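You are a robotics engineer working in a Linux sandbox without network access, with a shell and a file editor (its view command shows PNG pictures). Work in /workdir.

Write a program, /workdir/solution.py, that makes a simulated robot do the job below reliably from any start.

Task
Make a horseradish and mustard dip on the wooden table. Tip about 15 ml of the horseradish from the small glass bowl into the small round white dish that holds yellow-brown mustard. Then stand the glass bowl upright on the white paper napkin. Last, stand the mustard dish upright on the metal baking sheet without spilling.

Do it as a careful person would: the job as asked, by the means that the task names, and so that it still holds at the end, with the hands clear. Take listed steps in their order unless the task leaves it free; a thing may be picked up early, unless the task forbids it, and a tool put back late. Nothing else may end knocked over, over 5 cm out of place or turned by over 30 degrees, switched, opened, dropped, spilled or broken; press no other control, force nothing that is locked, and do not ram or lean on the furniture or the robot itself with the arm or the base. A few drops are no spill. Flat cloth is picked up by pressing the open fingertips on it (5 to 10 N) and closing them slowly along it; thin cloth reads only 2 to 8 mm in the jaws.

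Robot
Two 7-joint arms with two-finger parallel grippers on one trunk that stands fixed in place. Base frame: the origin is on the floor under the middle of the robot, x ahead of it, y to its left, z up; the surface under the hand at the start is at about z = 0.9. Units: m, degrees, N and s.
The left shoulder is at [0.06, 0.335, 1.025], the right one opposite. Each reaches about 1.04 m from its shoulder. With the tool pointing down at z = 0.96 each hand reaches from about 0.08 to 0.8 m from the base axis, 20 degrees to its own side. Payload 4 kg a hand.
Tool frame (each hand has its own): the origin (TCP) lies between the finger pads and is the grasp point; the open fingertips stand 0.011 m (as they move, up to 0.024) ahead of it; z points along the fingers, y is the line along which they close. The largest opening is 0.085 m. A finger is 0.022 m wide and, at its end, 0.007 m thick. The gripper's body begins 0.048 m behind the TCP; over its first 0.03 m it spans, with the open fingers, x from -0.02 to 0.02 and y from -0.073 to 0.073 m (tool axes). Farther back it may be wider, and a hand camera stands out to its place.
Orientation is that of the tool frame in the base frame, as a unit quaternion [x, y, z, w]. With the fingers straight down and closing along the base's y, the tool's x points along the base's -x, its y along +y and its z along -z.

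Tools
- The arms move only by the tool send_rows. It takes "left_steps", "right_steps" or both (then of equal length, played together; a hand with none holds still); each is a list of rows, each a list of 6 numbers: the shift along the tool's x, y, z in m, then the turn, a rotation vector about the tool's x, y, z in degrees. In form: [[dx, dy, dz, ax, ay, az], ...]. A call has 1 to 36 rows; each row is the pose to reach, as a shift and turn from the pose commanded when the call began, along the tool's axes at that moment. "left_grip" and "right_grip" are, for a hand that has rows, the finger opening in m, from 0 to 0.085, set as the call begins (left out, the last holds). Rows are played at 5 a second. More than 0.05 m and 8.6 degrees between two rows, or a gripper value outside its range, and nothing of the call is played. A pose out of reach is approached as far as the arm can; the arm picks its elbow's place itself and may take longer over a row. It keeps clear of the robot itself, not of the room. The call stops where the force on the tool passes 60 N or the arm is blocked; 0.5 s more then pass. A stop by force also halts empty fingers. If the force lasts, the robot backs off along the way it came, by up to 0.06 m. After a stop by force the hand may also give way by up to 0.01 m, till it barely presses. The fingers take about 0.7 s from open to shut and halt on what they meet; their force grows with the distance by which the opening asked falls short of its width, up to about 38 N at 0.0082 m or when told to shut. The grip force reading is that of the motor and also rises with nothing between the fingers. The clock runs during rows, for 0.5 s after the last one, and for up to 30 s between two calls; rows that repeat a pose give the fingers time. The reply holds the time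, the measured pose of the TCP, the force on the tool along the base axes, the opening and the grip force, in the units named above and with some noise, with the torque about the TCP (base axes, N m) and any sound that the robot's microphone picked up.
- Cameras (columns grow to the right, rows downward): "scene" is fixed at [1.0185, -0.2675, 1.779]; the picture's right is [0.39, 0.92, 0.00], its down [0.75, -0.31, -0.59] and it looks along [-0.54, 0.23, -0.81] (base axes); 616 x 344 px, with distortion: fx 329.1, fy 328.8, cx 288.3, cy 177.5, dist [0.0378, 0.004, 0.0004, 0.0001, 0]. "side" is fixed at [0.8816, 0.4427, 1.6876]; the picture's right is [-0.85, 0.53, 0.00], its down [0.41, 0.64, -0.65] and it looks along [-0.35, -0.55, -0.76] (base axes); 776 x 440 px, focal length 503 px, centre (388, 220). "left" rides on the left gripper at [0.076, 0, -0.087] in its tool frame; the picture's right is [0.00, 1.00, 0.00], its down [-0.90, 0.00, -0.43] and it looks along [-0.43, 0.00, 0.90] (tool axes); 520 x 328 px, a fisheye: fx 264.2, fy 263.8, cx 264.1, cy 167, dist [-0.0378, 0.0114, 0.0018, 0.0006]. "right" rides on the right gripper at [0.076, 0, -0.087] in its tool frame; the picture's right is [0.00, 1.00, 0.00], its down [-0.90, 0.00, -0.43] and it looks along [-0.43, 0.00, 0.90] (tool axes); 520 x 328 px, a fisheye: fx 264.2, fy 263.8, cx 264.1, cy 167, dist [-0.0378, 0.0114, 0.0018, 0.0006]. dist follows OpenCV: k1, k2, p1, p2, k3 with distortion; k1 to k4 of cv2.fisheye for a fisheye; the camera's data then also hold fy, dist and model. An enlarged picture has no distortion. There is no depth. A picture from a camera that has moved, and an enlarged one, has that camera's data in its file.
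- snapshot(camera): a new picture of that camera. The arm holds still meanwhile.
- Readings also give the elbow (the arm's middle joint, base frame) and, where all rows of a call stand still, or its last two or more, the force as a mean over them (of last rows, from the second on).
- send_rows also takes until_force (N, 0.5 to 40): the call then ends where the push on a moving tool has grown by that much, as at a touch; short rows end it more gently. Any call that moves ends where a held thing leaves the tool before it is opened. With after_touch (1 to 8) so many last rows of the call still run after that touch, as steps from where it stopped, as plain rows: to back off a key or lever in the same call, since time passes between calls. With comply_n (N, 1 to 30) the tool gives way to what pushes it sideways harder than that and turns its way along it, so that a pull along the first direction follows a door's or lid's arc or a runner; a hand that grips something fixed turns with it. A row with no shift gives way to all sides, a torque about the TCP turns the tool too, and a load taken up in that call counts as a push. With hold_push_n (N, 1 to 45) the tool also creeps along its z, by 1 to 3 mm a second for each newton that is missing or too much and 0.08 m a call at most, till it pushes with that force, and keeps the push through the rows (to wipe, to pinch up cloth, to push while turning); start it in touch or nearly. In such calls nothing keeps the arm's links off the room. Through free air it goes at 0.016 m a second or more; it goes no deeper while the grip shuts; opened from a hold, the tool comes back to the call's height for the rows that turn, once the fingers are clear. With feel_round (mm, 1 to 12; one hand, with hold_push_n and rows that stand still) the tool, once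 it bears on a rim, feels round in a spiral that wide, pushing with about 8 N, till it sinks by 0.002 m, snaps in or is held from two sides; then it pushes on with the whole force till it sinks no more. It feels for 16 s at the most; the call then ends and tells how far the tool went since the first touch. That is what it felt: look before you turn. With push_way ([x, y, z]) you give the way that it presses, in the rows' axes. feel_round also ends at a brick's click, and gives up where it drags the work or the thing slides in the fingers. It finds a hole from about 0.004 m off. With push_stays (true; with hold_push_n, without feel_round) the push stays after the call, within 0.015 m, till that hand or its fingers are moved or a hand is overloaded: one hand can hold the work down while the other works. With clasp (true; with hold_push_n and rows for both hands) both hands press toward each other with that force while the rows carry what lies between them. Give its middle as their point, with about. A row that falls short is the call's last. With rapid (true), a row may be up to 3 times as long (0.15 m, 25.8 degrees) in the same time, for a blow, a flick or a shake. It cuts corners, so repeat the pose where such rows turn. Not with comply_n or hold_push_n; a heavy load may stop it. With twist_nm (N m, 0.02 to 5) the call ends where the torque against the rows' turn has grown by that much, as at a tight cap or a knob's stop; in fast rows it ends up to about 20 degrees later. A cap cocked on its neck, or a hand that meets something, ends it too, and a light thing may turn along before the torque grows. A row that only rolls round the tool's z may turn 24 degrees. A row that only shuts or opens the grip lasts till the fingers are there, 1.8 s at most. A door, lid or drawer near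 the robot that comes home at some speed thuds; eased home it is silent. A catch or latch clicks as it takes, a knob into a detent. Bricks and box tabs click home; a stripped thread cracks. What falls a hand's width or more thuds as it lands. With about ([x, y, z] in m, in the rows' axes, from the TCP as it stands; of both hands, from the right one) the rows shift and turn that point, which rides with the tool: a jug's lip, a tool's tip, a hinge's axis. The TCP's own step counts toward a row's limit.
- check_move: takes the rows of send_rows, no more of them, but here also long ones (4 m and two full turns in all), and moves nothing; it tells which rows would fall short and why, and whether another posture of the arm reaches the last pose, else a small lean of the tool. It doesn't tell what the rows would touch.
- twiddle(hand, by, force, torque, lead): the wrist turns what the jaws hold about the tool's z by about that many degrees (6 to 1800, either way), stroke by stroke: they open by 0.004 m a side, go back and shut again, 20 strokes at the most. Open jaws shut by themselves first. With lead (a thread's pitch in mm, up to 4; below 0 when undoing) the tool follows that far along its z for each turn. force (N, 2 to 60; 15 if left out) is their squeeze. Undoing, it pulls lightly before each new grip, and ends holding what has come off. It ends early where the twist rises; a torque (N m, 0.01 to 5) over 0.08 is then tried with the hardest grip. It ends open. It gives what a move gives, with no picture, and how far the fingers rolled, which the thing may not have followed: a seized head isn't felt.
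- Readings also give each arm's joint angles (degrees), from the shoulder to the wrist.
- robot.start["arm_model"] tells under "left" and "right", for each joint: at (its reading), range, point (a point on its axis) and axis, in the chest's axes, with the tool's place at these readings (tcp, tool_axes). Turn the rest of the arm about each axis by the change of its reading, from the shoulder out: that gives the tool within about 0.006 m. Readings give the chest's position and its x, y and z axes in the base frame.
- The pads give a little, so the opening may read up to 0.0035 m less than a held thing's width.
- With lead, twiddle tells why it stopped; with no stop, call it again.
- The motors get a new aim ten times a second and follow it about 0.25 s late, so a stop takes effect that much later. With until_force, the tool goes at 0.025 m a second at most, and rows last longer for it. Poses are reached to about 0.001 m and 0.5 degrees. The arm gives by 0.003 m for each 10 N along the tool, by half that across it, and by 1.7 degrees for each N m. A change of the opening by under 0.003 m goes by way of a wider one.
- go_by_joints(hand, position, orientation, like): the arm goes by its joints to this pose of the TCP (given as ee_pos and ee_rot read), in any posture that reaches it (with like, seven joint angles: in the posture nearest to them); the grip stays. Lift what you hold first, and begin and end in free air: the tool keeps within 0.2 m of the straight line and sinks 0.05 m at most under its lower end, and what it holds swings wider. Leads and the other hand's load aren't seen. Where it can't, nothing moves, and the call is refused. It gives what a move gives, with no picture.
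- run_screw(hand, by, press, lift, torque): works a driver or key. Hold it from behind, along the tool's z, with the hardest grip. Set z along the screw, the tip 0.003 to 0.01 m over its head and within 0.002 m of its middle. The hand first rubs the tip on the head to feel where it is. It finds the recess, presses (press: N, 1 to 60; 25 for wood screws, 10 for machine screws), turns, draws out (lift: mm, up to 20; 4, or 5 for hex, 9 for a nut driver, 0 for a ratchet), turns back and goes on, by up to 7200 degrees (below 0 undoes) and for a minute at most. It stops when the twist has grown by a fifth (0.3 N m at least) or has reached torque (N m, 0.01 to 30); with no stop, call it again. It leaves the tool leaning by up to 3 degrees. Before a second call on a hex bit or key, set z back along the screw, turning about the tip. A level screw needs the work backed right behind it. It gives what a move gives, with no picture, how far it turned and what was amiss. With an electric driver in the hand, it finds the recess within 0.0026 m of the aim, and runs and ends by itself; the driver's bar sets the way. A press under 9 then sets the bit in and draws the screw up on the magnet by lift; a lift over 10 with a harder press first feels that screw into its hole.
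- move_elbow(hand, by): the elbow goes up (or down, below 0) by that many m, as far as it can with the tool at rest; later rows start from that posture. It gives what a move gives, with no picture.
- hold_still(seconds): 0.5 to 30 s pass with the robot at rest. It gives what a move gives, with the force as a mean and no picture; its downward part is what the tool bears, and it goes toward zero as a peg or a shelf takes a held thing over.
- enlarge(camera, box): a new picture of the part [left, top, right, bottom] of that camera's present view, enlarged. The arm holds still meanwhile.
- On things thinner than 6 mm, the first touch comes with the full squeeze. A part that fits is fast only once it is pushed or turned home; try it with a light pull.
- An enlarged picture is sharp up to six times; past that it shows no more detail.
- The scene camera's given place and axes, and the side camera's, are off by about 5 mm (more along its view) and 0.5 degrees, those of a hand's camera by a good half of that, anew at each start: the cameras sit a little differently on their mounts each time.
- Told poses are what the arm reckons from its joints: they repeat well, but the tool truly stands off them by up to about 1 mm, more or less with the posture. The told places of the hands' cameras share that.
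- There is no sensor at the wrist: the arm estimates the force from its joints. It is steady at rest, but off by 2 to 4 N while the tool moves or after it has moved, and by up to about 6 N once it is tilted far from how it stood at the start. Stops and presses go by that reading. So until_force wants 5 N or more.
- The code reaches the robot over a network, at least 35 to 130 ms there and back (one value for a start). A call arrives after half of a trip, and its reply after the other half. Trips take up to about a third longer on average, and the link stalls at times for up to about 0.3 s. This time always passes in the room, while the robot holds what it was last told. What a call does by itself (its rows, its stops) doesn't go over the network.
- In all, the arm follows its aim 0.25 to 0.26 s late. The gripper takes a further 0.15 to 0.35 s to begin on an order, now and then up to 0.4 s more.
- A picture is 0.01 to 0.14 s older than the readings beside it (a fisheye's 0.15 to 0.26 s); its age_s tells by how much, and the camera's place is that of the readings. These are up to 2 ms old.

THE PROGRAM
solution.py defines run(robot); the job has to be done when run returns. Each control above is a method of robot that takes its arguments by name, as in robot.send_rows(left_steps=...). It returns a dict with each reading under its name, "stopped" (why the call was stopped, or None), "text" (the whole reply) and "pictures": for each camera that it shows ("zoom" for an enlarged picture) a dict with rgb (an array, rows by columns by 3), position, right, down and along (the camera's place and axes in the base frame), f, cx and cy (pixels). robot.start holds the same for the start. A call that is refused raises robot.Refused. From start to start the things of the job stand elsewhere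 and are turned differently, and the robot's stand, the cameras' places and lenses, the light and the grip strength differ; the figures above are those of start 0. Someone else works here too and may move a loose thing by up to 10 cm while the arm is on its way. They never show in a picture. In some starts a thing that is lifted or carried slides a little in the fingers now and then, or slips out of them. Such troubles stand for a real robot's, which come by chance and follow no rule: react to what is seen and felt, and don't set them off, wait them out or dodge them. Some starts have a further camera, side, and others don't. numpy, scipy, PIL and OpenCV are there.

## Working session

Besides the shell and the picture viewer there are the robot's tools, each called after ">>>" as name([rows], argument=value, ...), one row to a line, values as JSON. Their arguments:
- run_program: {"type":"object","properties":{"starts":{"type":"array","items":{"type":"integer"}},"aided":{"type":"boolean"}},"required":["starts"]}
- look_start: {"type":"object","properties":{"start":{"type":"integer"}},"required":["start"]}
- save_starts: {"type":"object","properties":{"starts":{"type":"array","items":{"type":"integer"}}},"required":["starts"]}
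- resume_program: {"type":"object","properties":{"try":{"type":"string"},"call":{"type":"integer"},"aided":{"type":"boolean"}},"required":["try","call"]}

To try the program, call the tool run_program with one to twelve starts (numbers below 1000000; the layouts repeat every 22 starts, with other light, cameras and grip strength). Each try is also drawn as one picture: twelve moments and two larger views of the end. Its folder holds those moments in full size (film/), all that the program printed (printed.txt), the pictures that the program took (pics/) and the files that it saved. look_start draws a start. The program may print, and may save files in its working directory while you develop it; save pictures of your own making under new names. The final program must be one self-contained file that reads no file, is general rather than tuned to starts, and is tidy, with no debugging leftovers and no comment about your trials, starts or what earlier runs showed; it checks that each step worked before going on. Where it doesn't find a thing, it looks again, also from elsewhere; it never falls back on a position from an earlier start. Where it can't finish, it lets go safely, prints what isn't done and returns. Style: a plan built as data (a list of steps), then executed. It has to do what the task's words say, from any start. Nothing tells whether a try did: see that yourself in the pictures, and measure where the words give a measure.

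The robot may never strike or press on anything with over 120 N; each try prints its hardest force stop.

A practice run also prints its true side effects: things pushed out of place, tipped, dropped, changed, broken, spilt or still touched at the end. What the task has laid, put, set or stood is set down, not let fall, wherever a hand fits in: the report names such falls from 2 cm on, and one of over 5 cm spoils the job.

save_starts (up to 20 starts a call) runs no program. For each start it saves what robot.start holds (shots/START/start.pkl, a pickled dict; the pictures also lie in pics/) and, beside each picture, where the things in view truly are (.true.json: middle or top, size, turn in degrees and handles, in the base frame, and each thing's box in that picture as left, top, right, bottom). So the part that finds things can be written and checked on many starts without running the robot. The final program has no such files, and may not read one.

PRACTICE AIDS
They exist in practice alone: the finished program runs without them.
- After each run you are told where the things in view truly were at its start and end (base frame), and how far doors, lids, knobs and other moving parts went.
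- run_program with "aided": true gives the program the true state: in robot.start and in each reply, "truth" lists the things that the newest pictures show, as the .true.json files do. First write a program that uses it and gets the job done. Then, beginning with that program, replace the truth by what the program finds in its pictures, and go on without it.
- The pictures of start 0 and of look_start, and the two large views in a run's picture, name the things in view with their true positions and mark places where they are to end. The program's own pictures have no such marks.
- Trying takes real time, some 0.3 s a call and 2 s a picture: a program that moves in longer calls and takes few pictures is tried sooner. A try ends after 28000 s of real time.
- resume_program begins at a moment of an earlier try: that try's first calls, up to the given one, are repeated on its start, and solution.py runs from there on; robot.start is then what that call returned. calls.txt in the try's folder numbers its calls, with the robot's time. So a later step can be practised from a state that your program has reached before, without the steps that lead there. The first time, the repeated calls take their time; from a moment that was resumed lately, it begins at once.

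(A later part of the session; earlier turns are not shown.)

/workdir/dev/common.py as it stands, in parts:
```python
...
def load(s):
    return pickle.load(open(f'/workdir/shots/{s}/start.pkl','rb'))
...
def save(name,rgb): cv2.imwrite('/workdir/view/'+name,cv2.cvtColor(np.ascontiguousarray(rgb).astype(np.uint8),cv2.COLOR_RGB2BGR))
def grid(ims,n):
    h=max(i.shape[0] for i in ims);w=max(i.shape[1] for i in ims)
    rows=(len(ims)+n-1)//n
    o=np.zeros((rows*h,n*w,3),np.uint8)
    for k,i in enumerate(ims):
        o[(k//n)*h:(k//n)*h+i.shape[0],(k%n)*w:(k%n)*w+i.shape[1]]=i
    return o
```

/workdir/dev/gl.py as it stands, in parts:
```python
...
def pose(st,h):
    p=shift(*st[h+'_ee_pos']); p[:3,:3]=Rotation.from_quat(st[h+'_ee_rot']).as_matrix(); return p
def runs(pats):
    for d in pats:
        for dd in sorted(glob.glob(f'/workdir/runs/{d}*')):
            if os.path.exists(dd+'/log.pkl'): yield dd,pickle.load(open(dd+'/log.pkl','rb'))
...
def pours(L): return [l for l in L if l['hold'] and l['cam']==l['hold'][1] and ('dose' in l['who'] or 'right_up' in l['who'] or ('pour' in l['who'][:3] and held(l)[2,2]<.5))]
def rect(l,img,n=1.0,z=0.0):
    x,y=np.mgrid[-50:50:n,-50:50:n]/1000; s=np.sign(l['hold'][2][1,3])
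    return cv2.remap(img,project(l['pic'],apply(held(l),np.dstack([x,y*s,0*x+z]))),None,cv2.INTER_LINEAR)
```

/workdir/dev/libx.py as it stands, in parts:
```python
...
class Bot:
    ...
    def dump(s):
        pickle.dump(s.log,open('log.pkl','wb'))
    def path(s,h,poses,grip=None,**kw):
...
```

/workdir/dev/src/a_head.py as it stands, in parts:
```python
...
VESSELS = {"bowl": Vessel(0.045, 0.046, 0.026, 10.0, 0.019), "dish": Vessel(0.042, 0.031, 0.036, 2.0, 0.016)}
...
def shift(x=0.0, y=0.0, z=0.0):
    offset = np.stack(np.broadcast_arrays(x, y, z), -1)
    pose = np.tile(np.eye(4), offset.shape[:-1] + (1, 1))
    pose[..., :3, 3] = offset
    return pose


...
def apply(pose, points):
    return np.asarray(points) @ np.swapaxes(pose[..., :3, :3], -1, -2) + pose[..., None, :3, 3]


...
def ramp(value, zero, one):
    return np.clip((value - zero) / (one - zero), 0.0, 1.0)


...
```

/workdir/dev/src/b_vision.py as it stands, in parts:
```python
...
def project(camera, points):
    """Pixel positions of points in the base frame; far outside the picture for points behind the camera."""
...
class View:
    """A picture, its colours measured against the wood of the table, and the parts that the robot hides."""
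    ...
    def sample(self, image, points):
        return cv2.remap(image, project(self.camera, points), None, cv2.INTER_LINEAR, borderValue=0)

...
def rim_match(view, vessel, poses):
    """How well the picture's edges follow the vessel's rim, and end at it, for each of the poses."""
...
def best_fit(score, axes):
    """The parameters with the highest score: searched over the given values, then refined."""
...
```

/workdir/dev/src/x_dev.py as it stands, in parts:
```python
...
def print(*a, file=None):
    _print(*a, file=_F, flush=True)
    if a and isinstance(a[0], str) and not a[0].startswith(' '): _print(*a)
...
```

```bash
cd /workdir; cat dev/src/x_dev.py dev/src/x_table.py; cat dev/gl.py dev/g2.py dev/pv.py dev/common.py dev/sheet.py; ls runs; ls runs/017*3* | head -30
```

```text
# ================= development harness
import pickle, time, traceback, inspect
_LOG = []
_F = open('dev.txt', 'w'); _print = print
def print(*a, file=None):
    _print(*a, file=_F, flush=True)
    if a and isinstance(a[0], str) and not a[0].startswith(' '): _print(*a)
_NM = {'bowl': 'small glass bowl', 'dish': 'mustard dish', 'napkin': 'paper napkin', 'sheet': 'baking sheet'}
_TRUE = {}
np.set_printoptions(precision=4, suppress=True, linewidth=200)
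def _truth(rep):
    t = rep.get('truth')
    if isinstance(t, dict): t = t.get('things', t)
    out = {}
    for x in t or []:
        for k, v in _NM.items():
            if x['name'] == v and 'centre' in x: out[k] = x
    _TRUE.update(out)
    return out
def _look(self, camera, masked=None):
    rep = self.robot.snapshot(camera=camera); t = _truth(rep)
    who = [f.function for f in inspect.stack(0)[1:5]]
    _LOG.append(dict(cam=camera, pic=rep['pictures'][camera], truth=t, read={k: v for k, v in self.readings.items() if k not in ('pictures', 'truth', 'text', 'arm_model')}, hold=tuple(self.hold) if self.hold else None, who=who,
                     places={k: tuple(v) for k, v in self.places.items()}, poured=self.poured))
    return self.view(camera, rep['pictures'][camera], masked)
Job.look = _look
_check_hold = Job.check_hold
def _ch(self):
    before = self.held_pose(); g0 = self.hold.grasp; v = _check_hold(self); x = _LOG[-1]['truth'].get(self.hold.name); P = self.held_pose(); _LOG[-1]['after'] = tuple(self.hold)
    d = np.linalg.inv(before) @ P; mid = [[0, 0, -VESSELS[self.hold.name].height / 2]]
    s = '   [%d] hold t%.0f w%.4f dish %.2f change %s %.0f deg, tilt %.0f' % (len(_LOG) - 1, self.readings['time_s'], self.readings[self.hold.hand + '_width'], _M[0], (1000 * (apply(d, mid)[0] - mid[0])).round(), np.degrees(Rotation.from_matrix(d[:3, :3]).magnitude()), np.degrees(np.arccos(min(1, P[2, 2]))))
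    if x: s += ' true %s  true-believed %s' % (x['tilt'], (1000 * P[:3, :3].T @ (np.array(x['centre']) - apply(P, mid)[0])).round())
    print(s); return v
Job.check_hold = _ch
def _err(name, s):
    if s is None: return 'None'
    return 'xy %s yaw %.0f score %.2f' % (s.xy, s.yaw, s.score) + (' err %s' % (1000 * (s.xy - _TRUE[name]['centre'][:2])).round() if name in _TRUE else '')
def _wrap(fn, show):
    old = getattr(Job, fn)
    def new(self, *a, **k):
        t = time.process_time(); r = old(self, *a, **k); print('  t%.0f %s' % (self.readings['time_s'], fn), show(self, r, *a), '(%.1fs)' % (time.process_time() - t)); return r
    setattr(Job, fn, new)
_wrap('sight', lambda s, r, n, v, *a: n + ' x%d ' % len(v) + _err(n, r))
_wrap('measure', lambda s, r, n, v, *a: n + ' ' + _err(n, r))
_wrap('rank', lambda s, r, *a: 'cost %s n %d' % (_COST[-len(a[0]):], len(r)))
_wrap('travel', lambda s, r, *a: '%s side %d %s' % (r.hand, np.sign(r.grasp[1, 3]), s.readings[r.hand + '_joint angles']))
def _co(s, r, *a):
    q = np.degrees(s.arms[r.hand].follow(r.posture[None], r.path[None, :CARRY_KEYS])[0][0, -1])
    return '%s joints %s off %s' % (r.way and (r.way.aside, round(r.way.yaw), r.way.swing), s.readings[r.hand + '_joint angles'], (s.readings[r.hand + '_joint angles'] - q).round())
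_wrap('carry_on', _co)
_wrap('set_down', lambda s, r, *a: '')
_COST = []; _M = [0]
_ranked = ranked
def ranked(*a, **k):
    r = _ranked(*a, **k); _COST.append(round(float(min(c for c, _ in r)), 2)); return r
_fit_standing = fit_standing
def fit_standing(v, V, xy, reach, floor=0.0):
    r = _fit_standing(v, V, xy, reach, floor)
    if reach < 0.01: _M[0] = r.score
    return r
_send = Job.send
def _send2(self, hand, path, *a, **k):
    r = _send(self, hand, path, *a, **k)
    if 'until_force' in k: print('   guarded', r, 'dz %.4f' % (self.tool(hand)[2, 3] - path[-1][2, 3]), self.readings[hand + '_ft_force'])
    q = self.joints(hand); L = self.arms[hand].limits; m = np.degrees(np.minimum(q - L[:, 0], L[:, 1] - q))
    if m.min() < 8: print('   near limit', self.readings[hand + '_joint angles'])
    return r
Job.send = _send2
_run = run
def run(robot):
    _truth(robot.start)
    cm = robot.check_move
    def check(**k):
        r = cm(**k)
        if 'short' in r['text']: print('   check:', r['text'][:250])
        return r
    try: robot.check_move = check
    except Exception: pass
    try: _run(robot)
    except Exception: traceback.print_exc(file=__import__('sys').stdout)
    pickle.dump(_LOG, open('log.pkl', 'wb'))

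# pour onto bare table
_survey = Job.survey
def _sv(self):
    _survey(self)
    real = self.places['dish'].xy
    room = ndimage.distance_transform_edt(ndimage.median_filter(self.bare, 3) & (distance_to(real) > .055) & (distance_to(self.places['bowl'].xy) > .055)) * CELL
    xy = GRID[np.unravel_index(np.where((room > 0.075)&(GRID[...,0]>.38)&(GRID[...,0]<.7), distance_to(real), 1.0).argmin(), room.shape)]
    self.bare[distance_to(real) < .05] = False
    self.places['dish'] = Sighting(xy, 0., 1.); print('fake dish', xy)
_measure = Job.measure
Job.measure = lambda self, name, *a: self.places['dish'] if name == 'dish' else _measure(self, name, *a)
_fs = fit_standing
def fit_standing(v, V, xy, reach, floor=0.0):
    return Sighting(xy, 0., 1.) if V is VESSELS['dish'] else _fs(v, V, xy, reach, floor)
def _end(self):
    self.carry_on('napkin'); self.check_hold(); self.set_down(0.001); self.look(sorted(self.away)[0])
PLAN[:] = [Step('survey', _sv, ()), PLAN[1], Step('end', _end, ())]
LAST = Step('none', lambda s: None, ())
import sys
from common import *
exec(''.join(open(f'/workdir/dev/src/{n}.py').read() for n in ('a_head','b_vision','c_plan')))
np.set_printoptions(linewidth=220,suppress=True,precision=2)
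def pose(st,h):
    p=shift(*st[h+'_ee_pos']); p[:3,:3]=Rotation.from_quat(st[h+'_ee_rot']).as_matrix(); return p
def runs(pats):
    for d in pats:
        for dd in sorted(glob.glob(f'/workdir/runs/{d}*')):
            if os.path.exists(dd+'/log.pkl'): yield dd,pickle.load(open(dd+'/log.pkl','rb'))
def held(l):
    h=l.get('after',l['hold']); return pose(l['read'],h[1])@np.linalg.inv(h[2])
def pours(L): return [l for l in L if l['hold'] and l['cam']==l['hold'][1] and ('dose' in l['who'] or 'right_up' in l['who'] or ('pour' in l['who'][:3] and held(l)[2,2]<.5))]
def rect(l,img,n=1.0,z=0.0):
    x,y=np.mgrid[-50:50:n,-50:50:n]/1000; s=np.sign(l['hold'][2][1,3])
    return cv2.remap(img,project(l['pic'],apply(held(l),np.dstack([x,y*s,0*x+z]))),None,cv2.INTER_LINEAR)
from gl import *
B=VESSELS['bowl']
def rimfit(v,P):
    ax=np.arange(-.009,.0091,.0015)
    d,m=best_fit(lambda t: rim_match(v,B,P@shift(*t.T))-3*np.abs(t[:,2]),(ax,ax,np.array([-.003,0,.003])))
    return P@shift(*d),d,m
def gauge(v,P,side):
    x,y=np.mgrid[-45:30,-45:46]/1000
    pts=apply(P,np.dstack([x,y*side,0*x]))
    pale,tint,light=(v.sample(i,pts) for i in (v.pale,v.tint,v.light))
    green=v.sample(v.log[...,2].copy(),pts)
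    seed=np.hypot(x+.028,(y-.010)/1.6)<.008
    seed&=pale<np.percentile(pale[seed],70)
    dp,dt,dl=(i-np.median(i[seed]) for i in (pale,tint,light))
    like=(np.hypot(dp/.11,np.maximum(dt,-dt/1.5)/.022)<1)&(dl>-.9)
    glare=(green>np.log(215))&(dp>0)
    m=(like|glare)&(np.hypot(x,y)<.041)
    m=ndimage.binary_opening(ndimage.binary_fill_holes(ndimage.binary_closing(m,iterations=1)),ring(-1,.02)>.5)
    lab,n=ndimage.label(m); k=np.bincount(lab[seed]); k[0]=0; m=lab==k.argmax() if k.max()>0 else m&False
    strip=np.abs(y[0]-.008)<.012
    prof=(like|glare)[:,strip].mean(1); e=np.cumsum(prof[15:]-.5).argmax()+15-45
    return m,like,glare,e,pts
if __name__=='__main__':
  rows=[]
  for dd,L in runs(sys.argv[2:]):
    P=pours(L); out=[]
    for i,l in enumerate(P):
        v=View(l['pic']); H,d,mm=rimfit(v,held(l)); m,like,glare,e,pts=gauge(v,H,np.sign(l['hold'][2][1,3]))
        out.append((l['truth'].get('bowl',{}).get('tilt',-1),m.sum(),e))
        if i-len(P) in eval(sys.argv[1]):
            im=cv2.resize(v.sample(l['pic']['rgb'],pts),None,fx=2,fy=2); M=cv2.resize(m.astype(np.uint8),None,fx=2,fy=2,interpolation=0)
            cv2.drawContours(im,cv2.findContours(M,0,1)[0],-1,(255,0,0),1); cv2.line(im,(80,2*(e+45)+1),(130,2*(e+45)+1),(0,0,255),1); rows.append(im)
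    print(dd); print(np.array(out)[4:].T)
  save('sheet.png',grid(rows,len(eval(sys.argv[1]))))
import sys
from common import *
rows=[]
for d in sys.argv[2:]:
  for dd in sorted(glob.glob(f'/workdir/runs/{d}*')):
    L=[l for l in pickle.load(open(dd+'/log.pkl','rb')) if 'dose' in l['who'] or 'right_up' in l['who']]
    for i in eval(sys.argv[1]):
        l=L[min(i,len(L)-1)]; im=l['pic']['rgb'][40:320]; right=l['hold'][2][1,3]<0
        im=(im[:,220:480] if right else im[:,48:308]).copy(); t=l['truth'].get('bowl',{}).get('tilt')
        cv2.putText(im,f'{dd[-8:]} {i} t{t}',(3,14),0,.45,(255,0,255),1); rows.append(im)
save('sheet.png',grid(rows,len(eval(sys.argv[1]))))
import pickle,json,glob,os,numpy as np,cv2
def load(s):
    return pickle.load(open(f'/workdir/shots/{s}/start.pkl','rb'))
def truth(s):
    T={}
    for f in glob.glob(f'/workdir/shots/{s}/pics/*.true.json'):
        for t in json.load(open(f))['things']:
            k=t['name']+('_top' if 'top' in t else '')
            T[k]=t
    return T
def save(name,rgb): cv2.imwrite('/workdir/view/'+name,cv2.cvtColor(np.ascontiguousarray(rgb).astype(np.uint8),cv2.COLOR_RGB2BGR))
def grid(ims,n):
    h=max(i.shape[0] for i in ims);w=max(i.shape[1] for i in ims)
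    rows=(len(ims)+n-1)//n
    o=np.zeros((rows*h,n*w,3),np.uint8)
    for k,i in enumerate(ims):
        o[(k//n)*h:(k//n)*h+i.shape[0],(k%n)*w:(k%n)*w+i.shape[1]]=i
    return o
import sys,glob
from common import *
d=sys.argv[1]; pat=sys.argv[2] if len(sys.argv)>2 else '*'; n=int(sys.argv[3]) if len(sys.argv)>3 else 4
W=int(sys.argv[4]) if len(sys.argv)>4 else 460
d=sorted(glob.glob(f'/workdir/runs/{d}*'))[-1]
fs=[f for f in sorted(glob.glob(f'{d}/pics/{pat}.png')) if '000_' not in f]
if len(sys.argv)>5: fs=eval('fs['+sys.argv[5]+']')
ims=[]
for f in fs:
    i=cv2.imread(f)[...,::-1]; i=cv2.resize(i,(W,int(W*i.shape[0]/i.shape[1])),interpolation=cv2.INTER_AREA).copy()
    cv2.putText(i,os.path.basename(f)[:-4],(5,16),0,.5,(255,0,255),1); ims.append(i)
save('sheet.png',grid(ims,n)); print(d,len(ims))
003_start0
004_start0
005_start0
006_start0
007_start0
008_start0
008_start22
008_start44
009_start22
011_start22
012_start22
013_start22
014_start1
014_start22
015_start1
016_start2
016_start3
016_start4
016_start5
016_start6
016_start7
017_start2
017_start3
017_start4
017_start5
017_start6
017_start7
calls.txt
dev.txt
film
film.png
log.pkl
pics
printed.txt
solution.py
```

```bash
cd /workdir; for s in 2 3 4 5 6 7; do echo "== $s"; grep -E "hold t" runs/017_start$s/dev.txt | sed -E 's/.*\[([0-9]+)\] hold t([0-9]+).*tilt ([0-9]+) true ([0-9.]+).*/\3:\4/' | tr '\n' ' '; echo; cat runs/017_start$s/printed.txt | tail -5; done; cd dev; python pv.py '[0,6,10,13,16,-2,-1]' 017
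```

```text
== 2
1:1 0:1 72:73 76:77 80:81 84:85 85:86 86:87 87:88 88:89 89:90 90:91 91:92 92:93 93:94 93:95 96:97 96:97 97:98 98:100 99:100 100:101 76:74 0:2 2:2 
fake dish [ 0.5   -0.076]
== 3
7:1 0:7 72:64 74:68 80:74 84:78 85:79 86:80 87:81 88:82 89:83 90:84 91:85 92:86 93:87 94:88 95:89 96:88 97:88 100:90 99:89 100:90 72:62 1:11 0:9 
fake dish [0.424 0.004]
== 4
0:1 0:1 71:72 76:77 80:80 84:84 85:85 86:86 87:87 88:88 89:89 90:90 91:91 92:92 93:93 94:94 95:95 96:96 97:97 98:97 99:99 100:100 72:72 0:1 0:1 
fake dish [0.576 0.104]
== 5
0:1 0:1 72:73 76:77 80:81 84:85 85:85 86:87 87:88 88:88 89:90 90:90 91:92 92:92 93:93 94:95 95:96 96:96 97:97 98:99 99:99 100:100 72:73 0:1 0:2 
fake dish [ 0.6   -0.044]
== 6
0:1 0:1 73:73 74:72 80:78 84:82 85:83 86:84 87:85 88:85 89:87 90:88 91:89 92:90 93:91 94:92 95:92 96:94 94:95 98:99 99:99 100:101 72:69 4:6 9:5 
fake dish [0.436 0.308]
== 7
0:2 0:1 0:1 0:1 0:2 78:71 76:70 80:74 84:77 85:78 86:79 87:80 88:81 89:83 90:84 91:84 92:85 93:86 94:88 95:88 96:89 97:90 98:91 99:92 100:93 72:62 0:11 8:13 
fake dish [0.484 0.136]
tip about 15 ml of horseradish into the mustard dish: the bowl slipped out of the fingers
tip about 15 ml of horseradish into the mustard dish: the bowl slipped out of the fingers
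```

View /workdir/view/sheet.png

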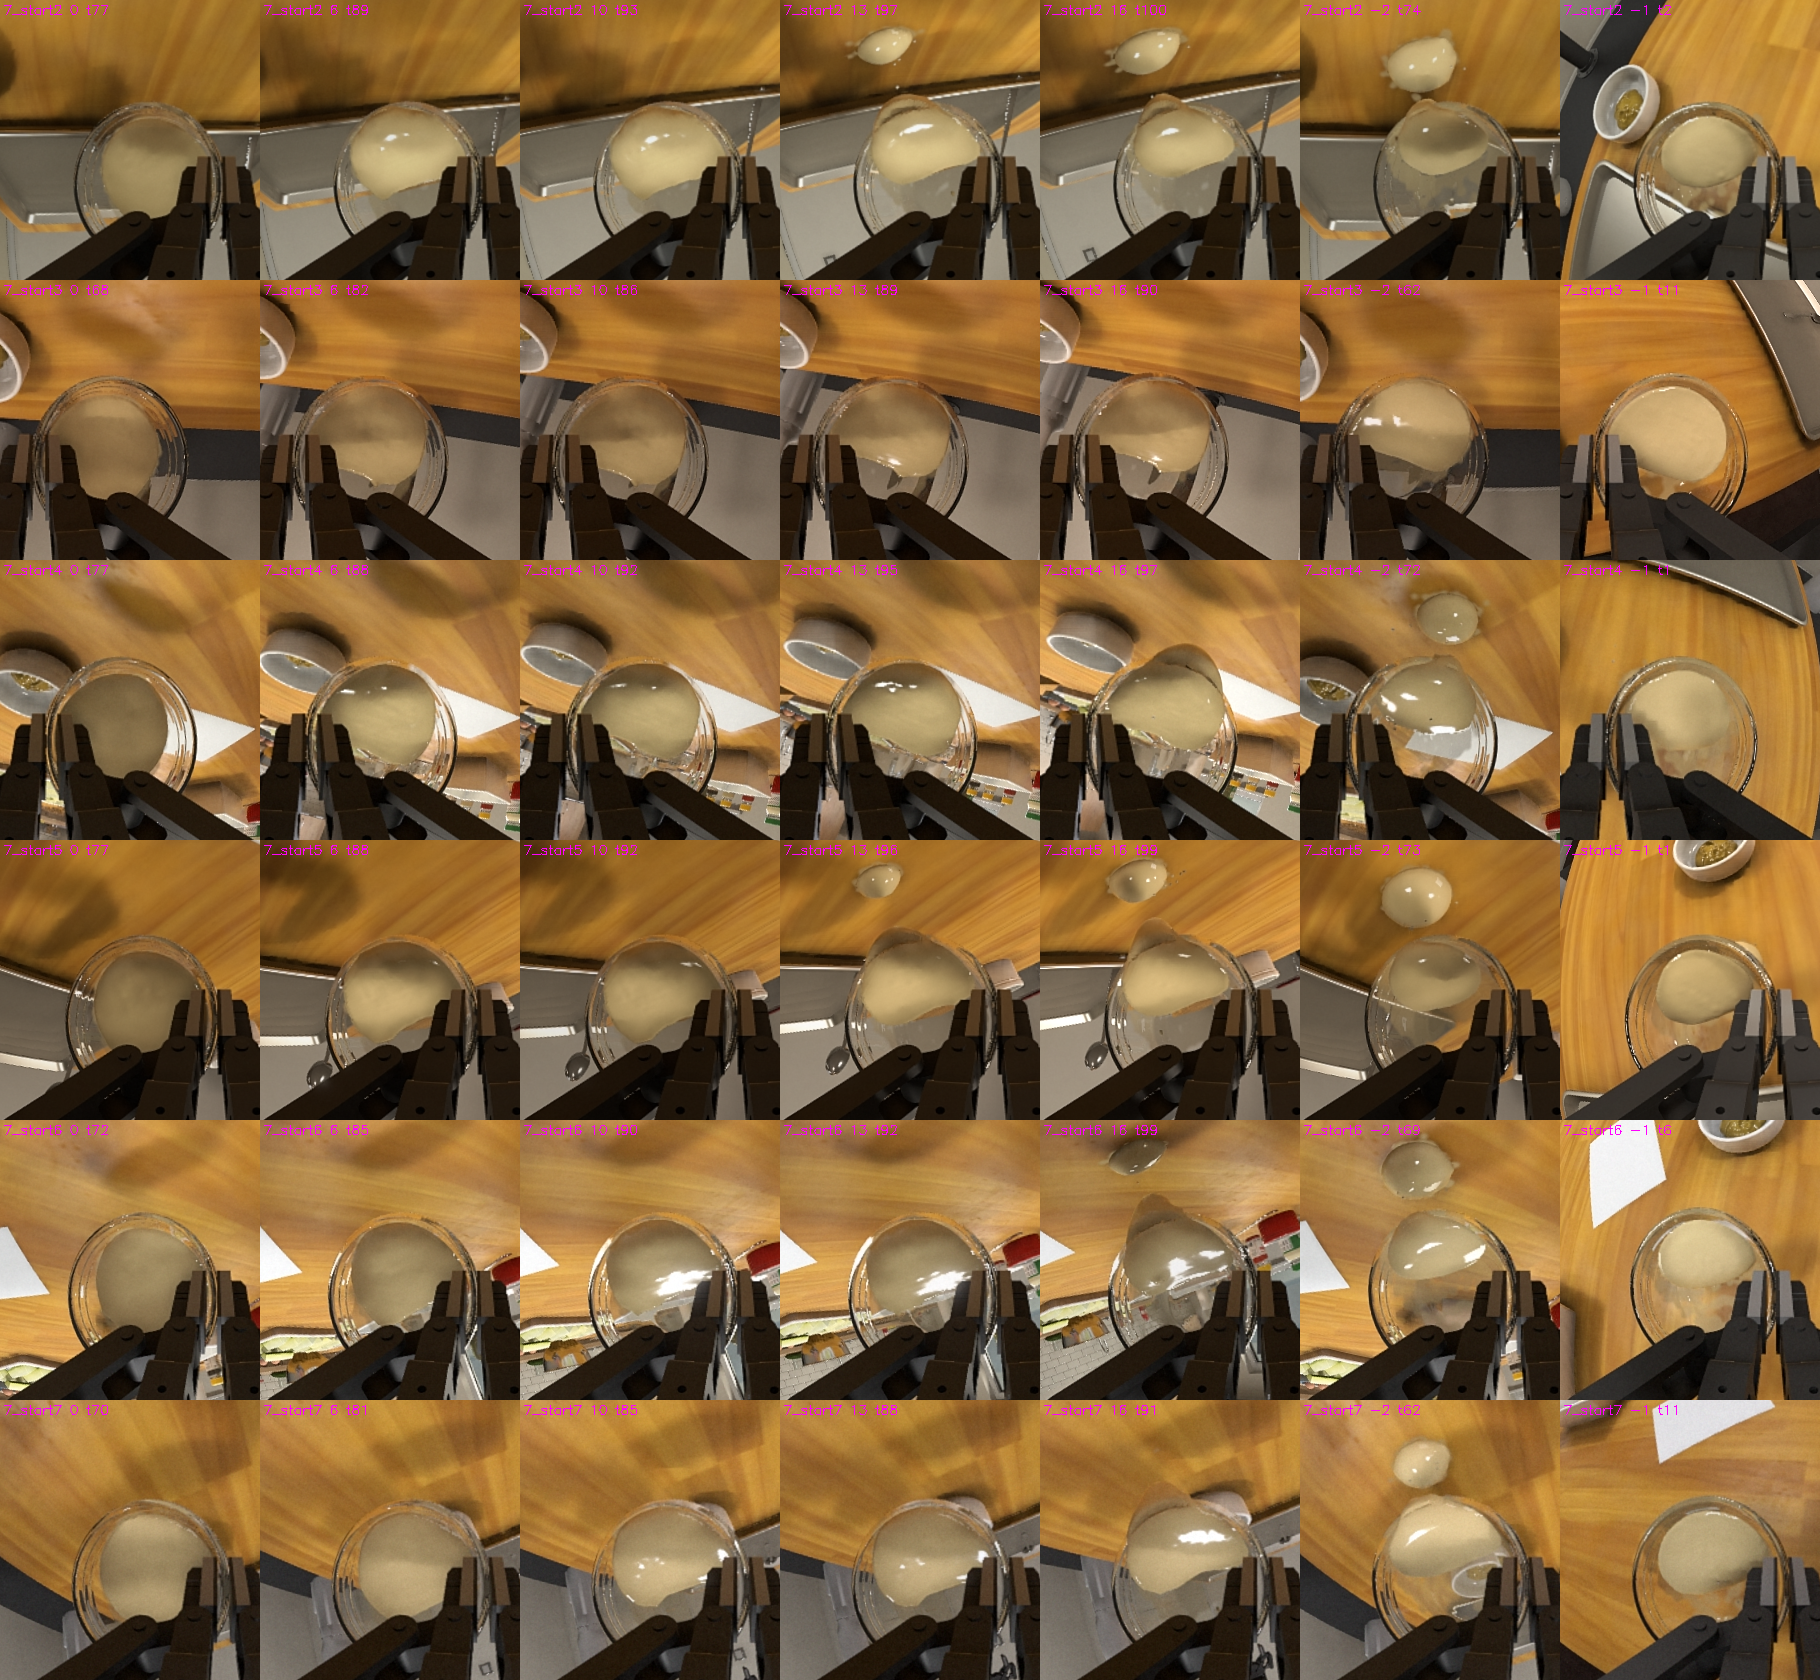

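```bash
cd /workdir/dev; cat > s1.py <<'E'
from gl import *
for dd,L in runs(sys.argv[1:]):
    out=[];last=None
    for i,l in enumerate(L):
        if not l['hold'] or len(l['hold'])<5 or l['cam']!=l['hold'][1]: continue
        n,h,g,first,bias=l['hold']; x=l['truth'].get(n)
        if not x: continue
        T=pose(l['read'],h); P=T@np.linalg.inv(first); mid=apply(P,[[0,0,-VESSELS[n].height/2]])[0]
        d=1000*T[:3,:3].T@(np.array(x['centre'])-mid); t=np.degrees(np.arccos(min(1,P[2,2])))
        if last is None or np.linalg.norm(d-last)>1.5 or i==len(L)-1:
            out.append('%d %s tilt %.0f true %.0f d%s w%.1f'%(i,n,t,x['tilt'],d.round(),1000*l['read'][h+'_width'])); last=d
    print(dd[-12:]); print('   '+'\n   '.join(out))
E
python s1.py 014 015 016 017
```

```text
s/014_start1
   
/014_start22
   
s/016_start2
   5 bowl tilt 0 true 1 d[2. 1. 0.] w6.5
   41 dish tilt 0 true 1 d[ 0. -0. -1.] w6.0
s/016_start3
   5 bowl tilt 0 true 1 d[0. 2. 1.] w6.0
   7 bowl tilt 72 true 69 d[1. 1. 3.] w6.0
   28 bowl tilt 3 true 10 d[2. 1. 7.] w5.2
   29 bowl tilt 3 true 11 d[ 0.  1. 11.] w3.6
   40 dish tilt 0 true 2 d[ 4. -1.  1.] w6.9
   41 dish tilt 0 true 7 d[ 6. -1.  3.] w6.0
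s/016_start4
   5 bowl tilt 0 true 1 d[1. 0. 1.] w5.9
   7 bowl tilt 72 true 72 d[ 1. -2.  0.] w5.9
   28 bowl tilt 1 true 1 d[ 1. -1.  2.] w5.9
   40 dish tilt 0 true 2 d[ 5. -1.  2.] w6.4
   41 dish tilt 0 true 3 d[5. 0. 1.] w6.4
s/016_start5
   5 bowl tilt 0 true 2 d[ 0. -1.  1.] w6.0
   9 bowl tilt 80 true 79 d[-1. -1.  2.] w6.0
   18 bowl tilt 92 true 90 d[ 1. -1.  1.] w6.0
   40 dish tilt 0 true 4 d[ 6.  0. -0.] w6.4
   49 dish tilt 0 true 3 d[ 5. -1.  1.] w6.4
s/016_start6
   5 bowl tilt 0 true 2 d[ 0. -1.  0.] w6.1
   40 dish tilt 0 true 4 d[7. 0. 2.] w6.5
s/016_start7
   5 bowl tilt 0 true 0 d[1. 1. 1.] w6.4
   24 bowl tilt 97 true 95 d[2. 1. 2.] w6.1
   28 bowl tilt 0 true 5 d[3. 1. 4.] w5.6
   40 dish tilt 0 true 4 d[6. 0. 1.] w6.4
   41 dish tilt 0 true 9 d[-2.  1.  4.] w5.1
s/017_start2
   5 bowl tilt 0 true 1 d[0. 1. 0.] w6.0
   28 bowl tilt 2 true 2 d[1. 1. 1.] w6.0
s/017_start3
   5 bowl tilt 0 true 1 d[ 1. -0.  1.] w6.4
   7 bowl tilt 66 true 64 d[ 1. -0.  3.] w6.0
   22 bowl tilt 92 true 88 d[3. 0. 3.] w6.0
s/017_start4
   5 bowl tilt 0 true 1 d[ 1. -1.  2.] w5.9
   7 bowl tilt 71 true 72 d[ 1. -2.  1.] w5.9
   28 bowl tilt 0 true 1 d[ 2. -0.  1.] w5.9
s/017_start5
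   5 bowl tilt 0 true 1 d[0. 2. 0.] w6.4
   10 bowl tilt 84 true 85 d[ 1.  0. -0.] w6.4
s/017_start6
   5 bowl tilt 0 true 1 d[ 1.  1. -0.] w6.5
   8 bowl tilt 75 true 72 d[2. 1. 1.] w6.1
   27 bowl tilt 76 true 69 d[4. 1. 4.] w6.1
   28 bowl tilt 4 true 6 d[5. 0. 6.] w5.1
   29 bowl tilt 8 true 5 d[ 3. -0. 13.] w3.6
s/017_start7
   5 bowl tilt 0 true 2 d[1. 1. 1.] w6.1
   11 bowl tilt 0 true 1 d[ 1. -1. -1.] w6.1
   19 bowl tilt 0 true 2 d[0. 0. 1.] w6.4
   40 bowl tilt 66 true 62 d[3. 0. 2.] w6.1
   42 bowl tilt 7 true 13 d[3. 0. 5.] w6.1
```

```bash
cd /workdir/dev; cat > dv.py <<'E'
from gl import *
rows=[]
idx=eval(sys.argv[1])
for dd,L in runs(sys.argv[2:]):
    P=pours(L)
    for i in idx:
        l=P[min(i,len(P)-1)]; c=np.array(l['truth'].get('dish',{}).get('centre',[*l['places']['dish'][0],.915])); u,v=project(l['pic'],c).round().astype(int)
        im=cv2.getRectSubPix(l['pic']['rgb'],(110,90),(float(u),float(v))); im=cv2.resize(im,None,fx=1.5,fy=1.5,interpolation=cv2.INTER_CUBIC)
        cv2.putText(im,f"{dd[-2:]} {i} t{l['truth'].get('bowl',{}).get('tilt')}",(3,12),0,.4,(255,0,255),1); rows.append(im)
save('sheet.png',grid(rows,len(idx)))
E
python dv.py '[0,-11,-10,-9,-8,-7,-6,-5,-4,-3,-2]' 016 014_start22
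```

```text
(no output)
```

View /workdir/view/sheet.png

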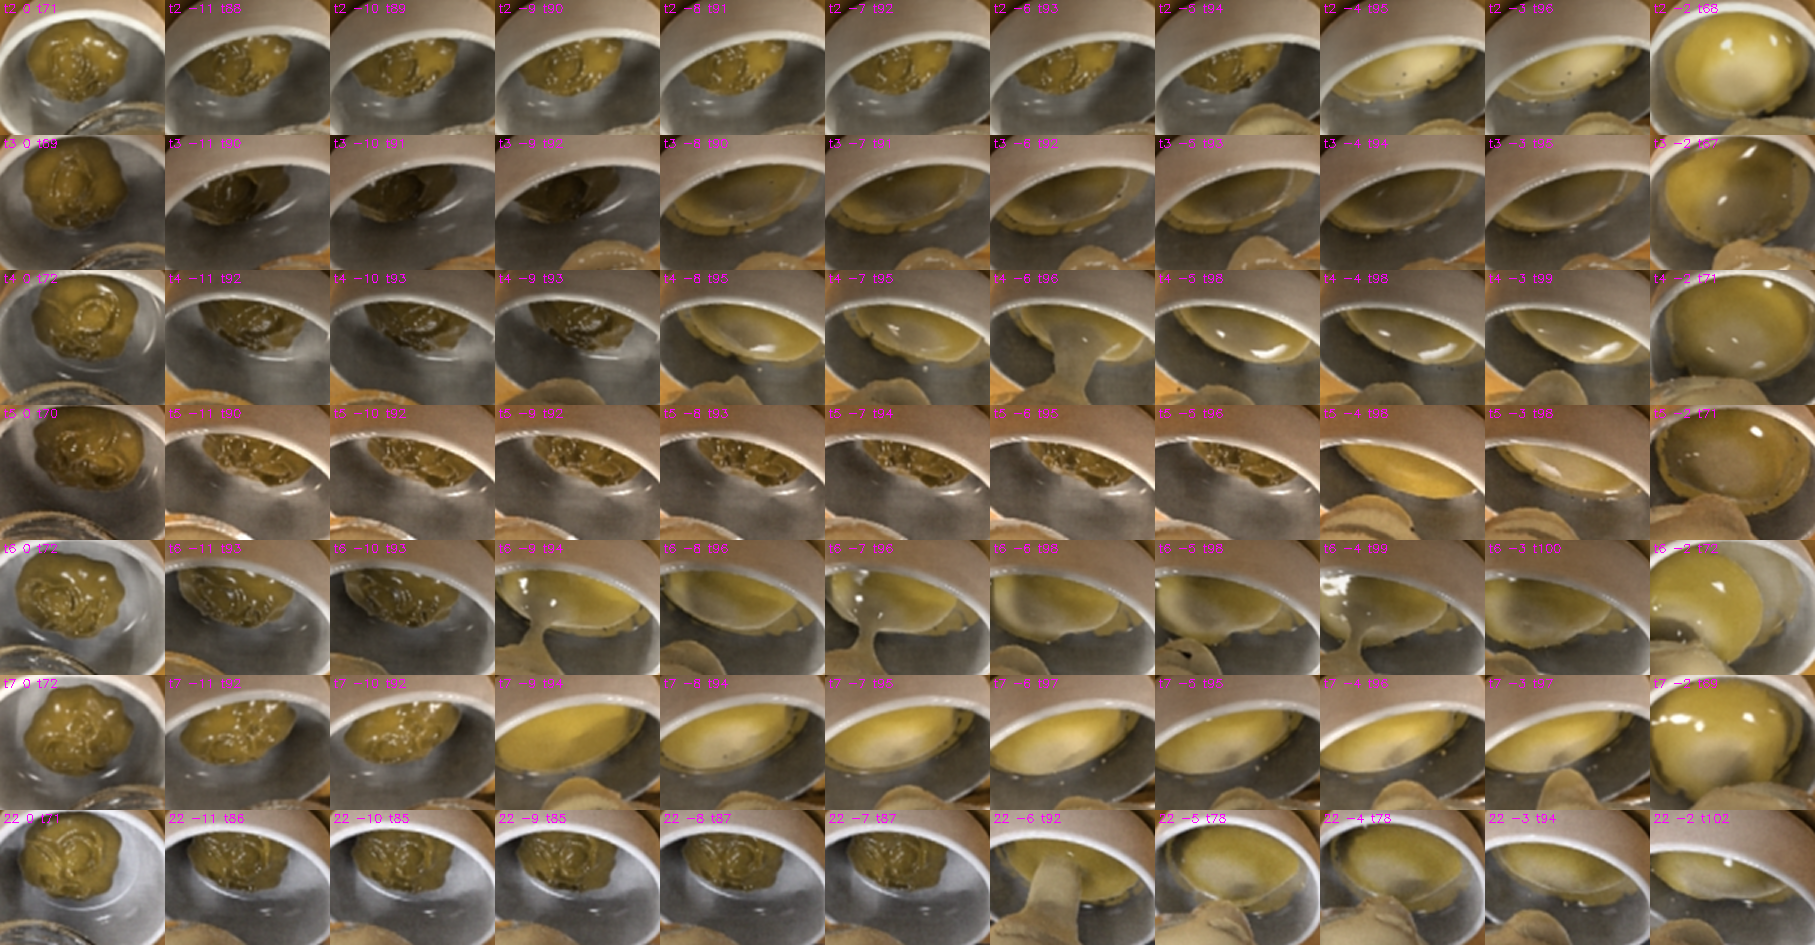

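```bash
cd /workdir/dev; python - <<'E'
import json,glob
for f in glob.glob('/workdir/shots/2/pics/*scene.true.json'):
    for t in json.load(open(f))['things']: print({k:v for k,v in t.items() if k!='box'})
E
cat > rv.py <<'E'
from gl import *
B=VESSELS['bowl']
def rimfit(v,P):
    ax=np.arange(-.009,.0091,.0015)
    d,m=best_fit(lambda t: rim_match(v,B,P@shift(*t.T))-3*np.abs(t[:,2]),(ax,ax,np.array([-.003,0,.003])))
    return P@shift(*d),d,m
def first(l): return pose(l['read'],l['hold'][1])@np.linalg.inv(l['hold'][3])
if __name__=='__main__':
  rows=[]
  idx=eval(sys.argv[1])
  for dd,L in runs(sys.argv[2:]):
    P=pours(L)
    for i in idx:
        l=P[min(i,len(P)-1)]; v=View(l['pic']); H,d,m=rimfit(v,first(l))
        x,y=np.mgrid[-115:25:.62,-50:50:.62]/1000; s=np.sign(l['hold'][2][1,3])
        im=v.sample(l['pic']['rgb'],apply(H,np.dstack([x,y*s,0*x])))
        cv2.putText(im,f"{dd[-2:]} {i} t{l['truth'].get('bowl',{}).get('tilt')}",(3,12),0,.4,(255,0,255),1); rows.append(im)
  save('sheet.png',grid(rows,len(idx)))
E
python rv.py 'range(-12,0)' 017_start[24567]
```

```text
{'name': 'small glass bowl', 'centre': [0.383, 0.275, 0.923], 'size': [0.09, 0.09, 0.046], 'yaw': -148.0, 'tilt': 0, 'foot_top_z': [0.9, 0.946]}
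{'name': 'mustard dish', 'centre': [0.374, -0.083, 0.915], 'size': [0.084, 0.084, 0.031], 'yaw': -77.0, 'tilt': 0, 'foot_top_z': [0.9, 0.931]}
{'name': 'paper napkin', 'centre': [0.658, 0.168, 0.901], 'corners': [[0.751, 0.14, 0.9], [0.67, 0.265, 0.9], [0.569, 0.2, 0.9], [0.65, 0.074, 0.9]], 'top_z': 0.901, 'own_corners': [[0.569, 0.2, 0.9], [0.65, 0.074, 0.9], [0.65, 0.074, 0.901], [0.569, 0.2, 0.901]], 'lies_open': 0.54}
{'name': 'baking sheet', 'top': [0.555, -0.279, 0.904], 'size': [0.355, 0.235], 'yaw': 1.0}
{'name': 'baking sheet', 'centre': [0.555, -0.279, 0.909], 'size': [0.39, 0.27, 0.018], 'yaw': 1.0, 'tilt': 0, 'foot_top_z': [0.9, 0.918]}
{'name': 'teaspoon', 'centre': [0.562, -0.314, 0.911], 'size': [0.14, 0.029, 0.014], 'yaw': -89.0, 'tilt': 0, 'foot_top_z': [0.904, 0.918], 'handles': [[0.561, -0.295, 0.911]]}
{'name': 'spoon', 'centre': [0.667, -0.23, 0.951], 'size': [0.189, 0.039, 0.018], 'yaw': -88.0, 'tilt': 27, 'foot_top_z': [0.901, 1.002], 'handles': [[0.666, -0.207, 0.939]]}
```

View /workdir/view/sheet.png

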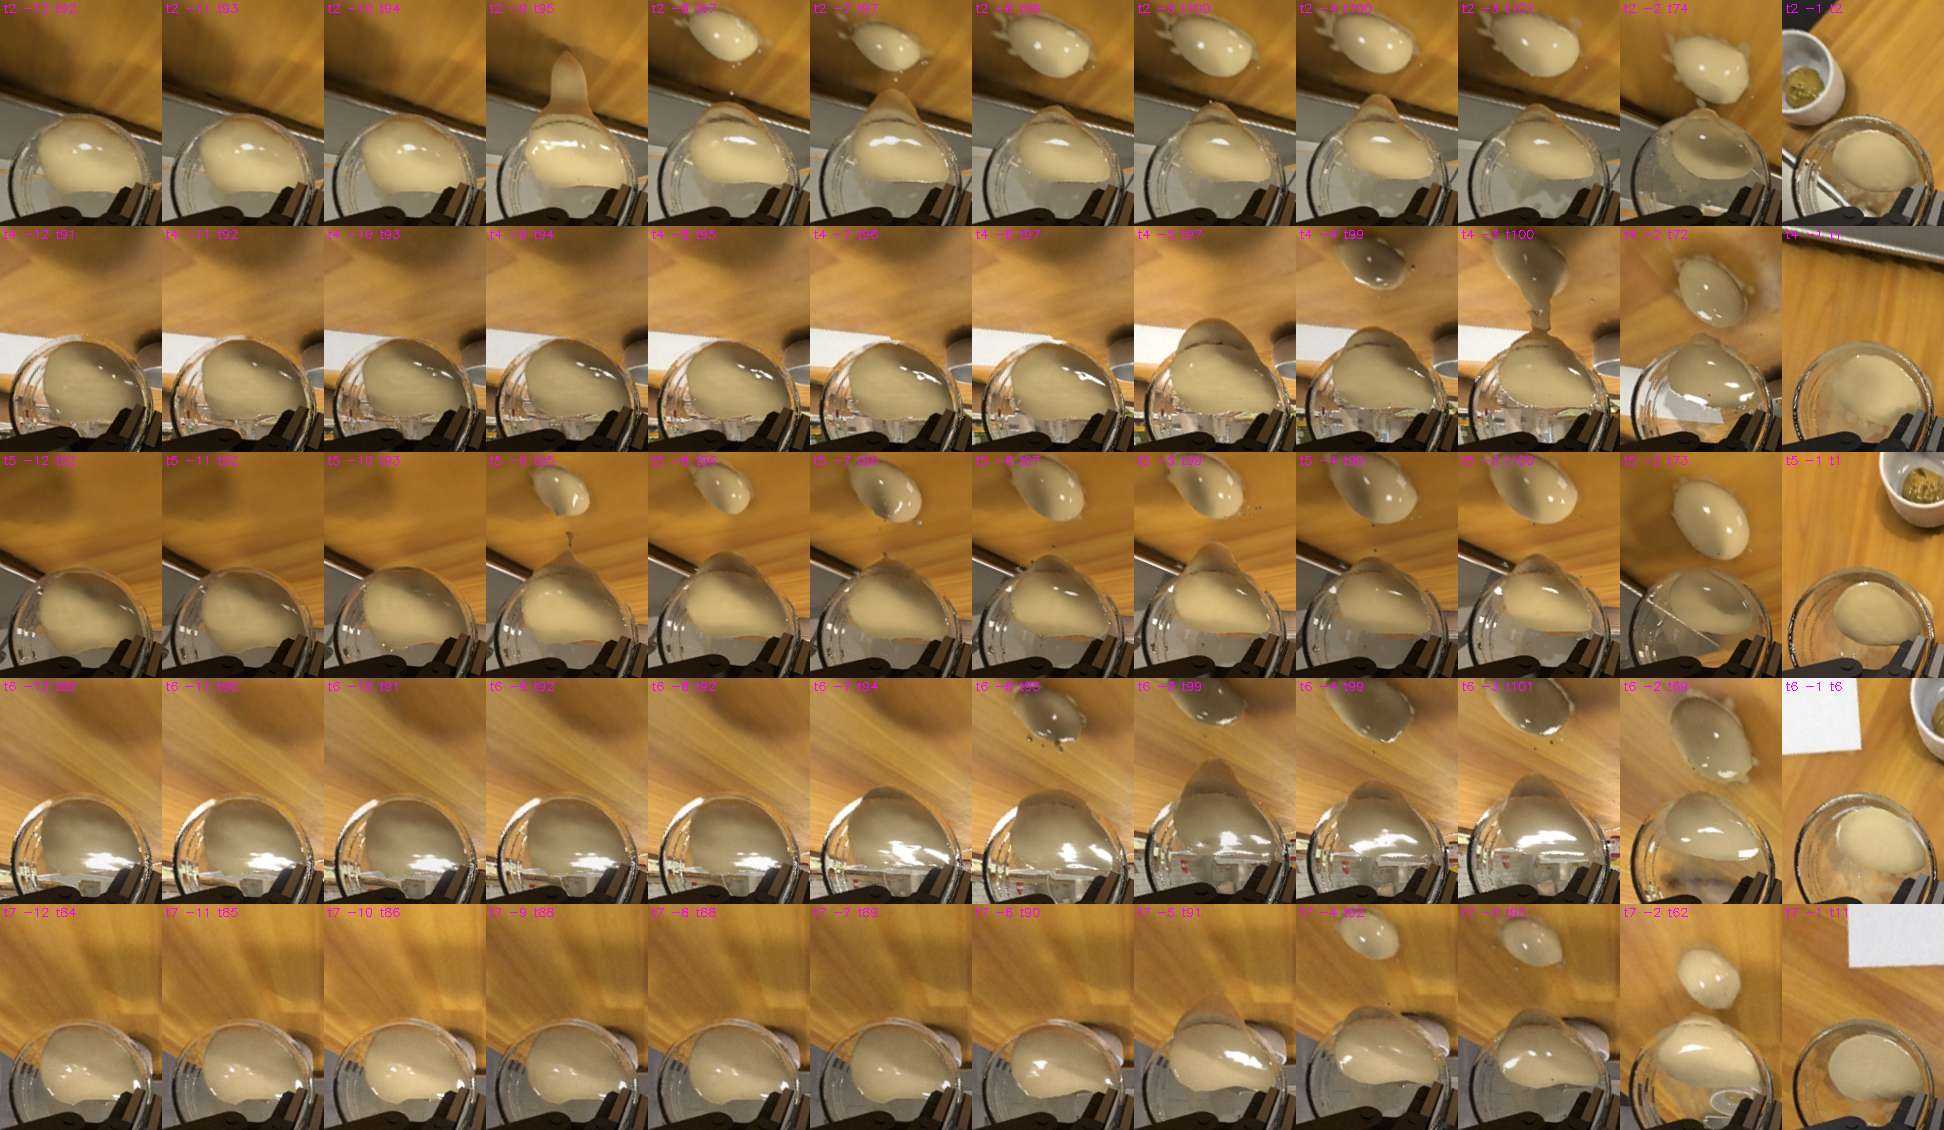

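```bash
cd /workdir/dev; cat > mkc.py <<'E'
# cache rectified pour frames
from rv import *
out={}
if os.path.exists('/tmp/rect.pkl'): out=pickle.load(open('/tmp/rect.pkl','rb'))
for dd,L in runs(sys.argv[1:]):
    P=[l for l in pours(L) if len(l['hold'])>=5]; fr=[]
    for l in P:
        v=View(l['pic']); H,d,m=rimfit(v,first(l))
        x,y=np.mgrid[-60:30:.5,-50:50:.5]/1000; s=np.sign(l['hold'][2][1,3]); pts=apply(H,np.dstack([x,y*s,0*x]))
        fr.append(dict(rgb=v.sample(l['pic']['rgb'],pts),pale=v.sample(v.pale,pts),tint=v.sample(v.tint,pts),light=v.sample(v.light,pts),tilt=l['truth'].get('bowl',{}).get('tilt'),d=d,m=m,t=l['read']['time_s'],who=l['who']))
    if fr: out[dd.split('/')[-1]]=fr
pickle.dump(out,open('/tmp/rect.pkl','wb')); print({k:len(v) for k,v in out.items()})
E
python mkc.py 016 017; cat > cm.py <<'E'
from gl import *
D=pickle.load(open('/tmp/rect.pkl','rb')); rows=[]
cmap=lambda a,lo,hi: cv2.applyColorMap((255*ramp(a,lo,hi)).astype(np.uint8),cv2.COLORMAP_TURBO)[...,::-1]
for k,fr in D.items():
    f=fr[-3]; rows+=[f['rgb'],cmap(f['pale'],0,1.2),cmap(f['tint'],-.1,.1),cmap(f['light'],-1,1)]
save('sheet.png',grid(rows,8))
E
python cm.py
```

```text
{'016_start2': 22, '016_start3': 22, '016_start4': 22, '016_start5': 22, '016_start6': 22, '016_start7': 22, '017_start2': 22, '017_start3': 22, '017_start4': 22, '017_start5': 22, '017_start6': 22, '017_start7': 22}
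```

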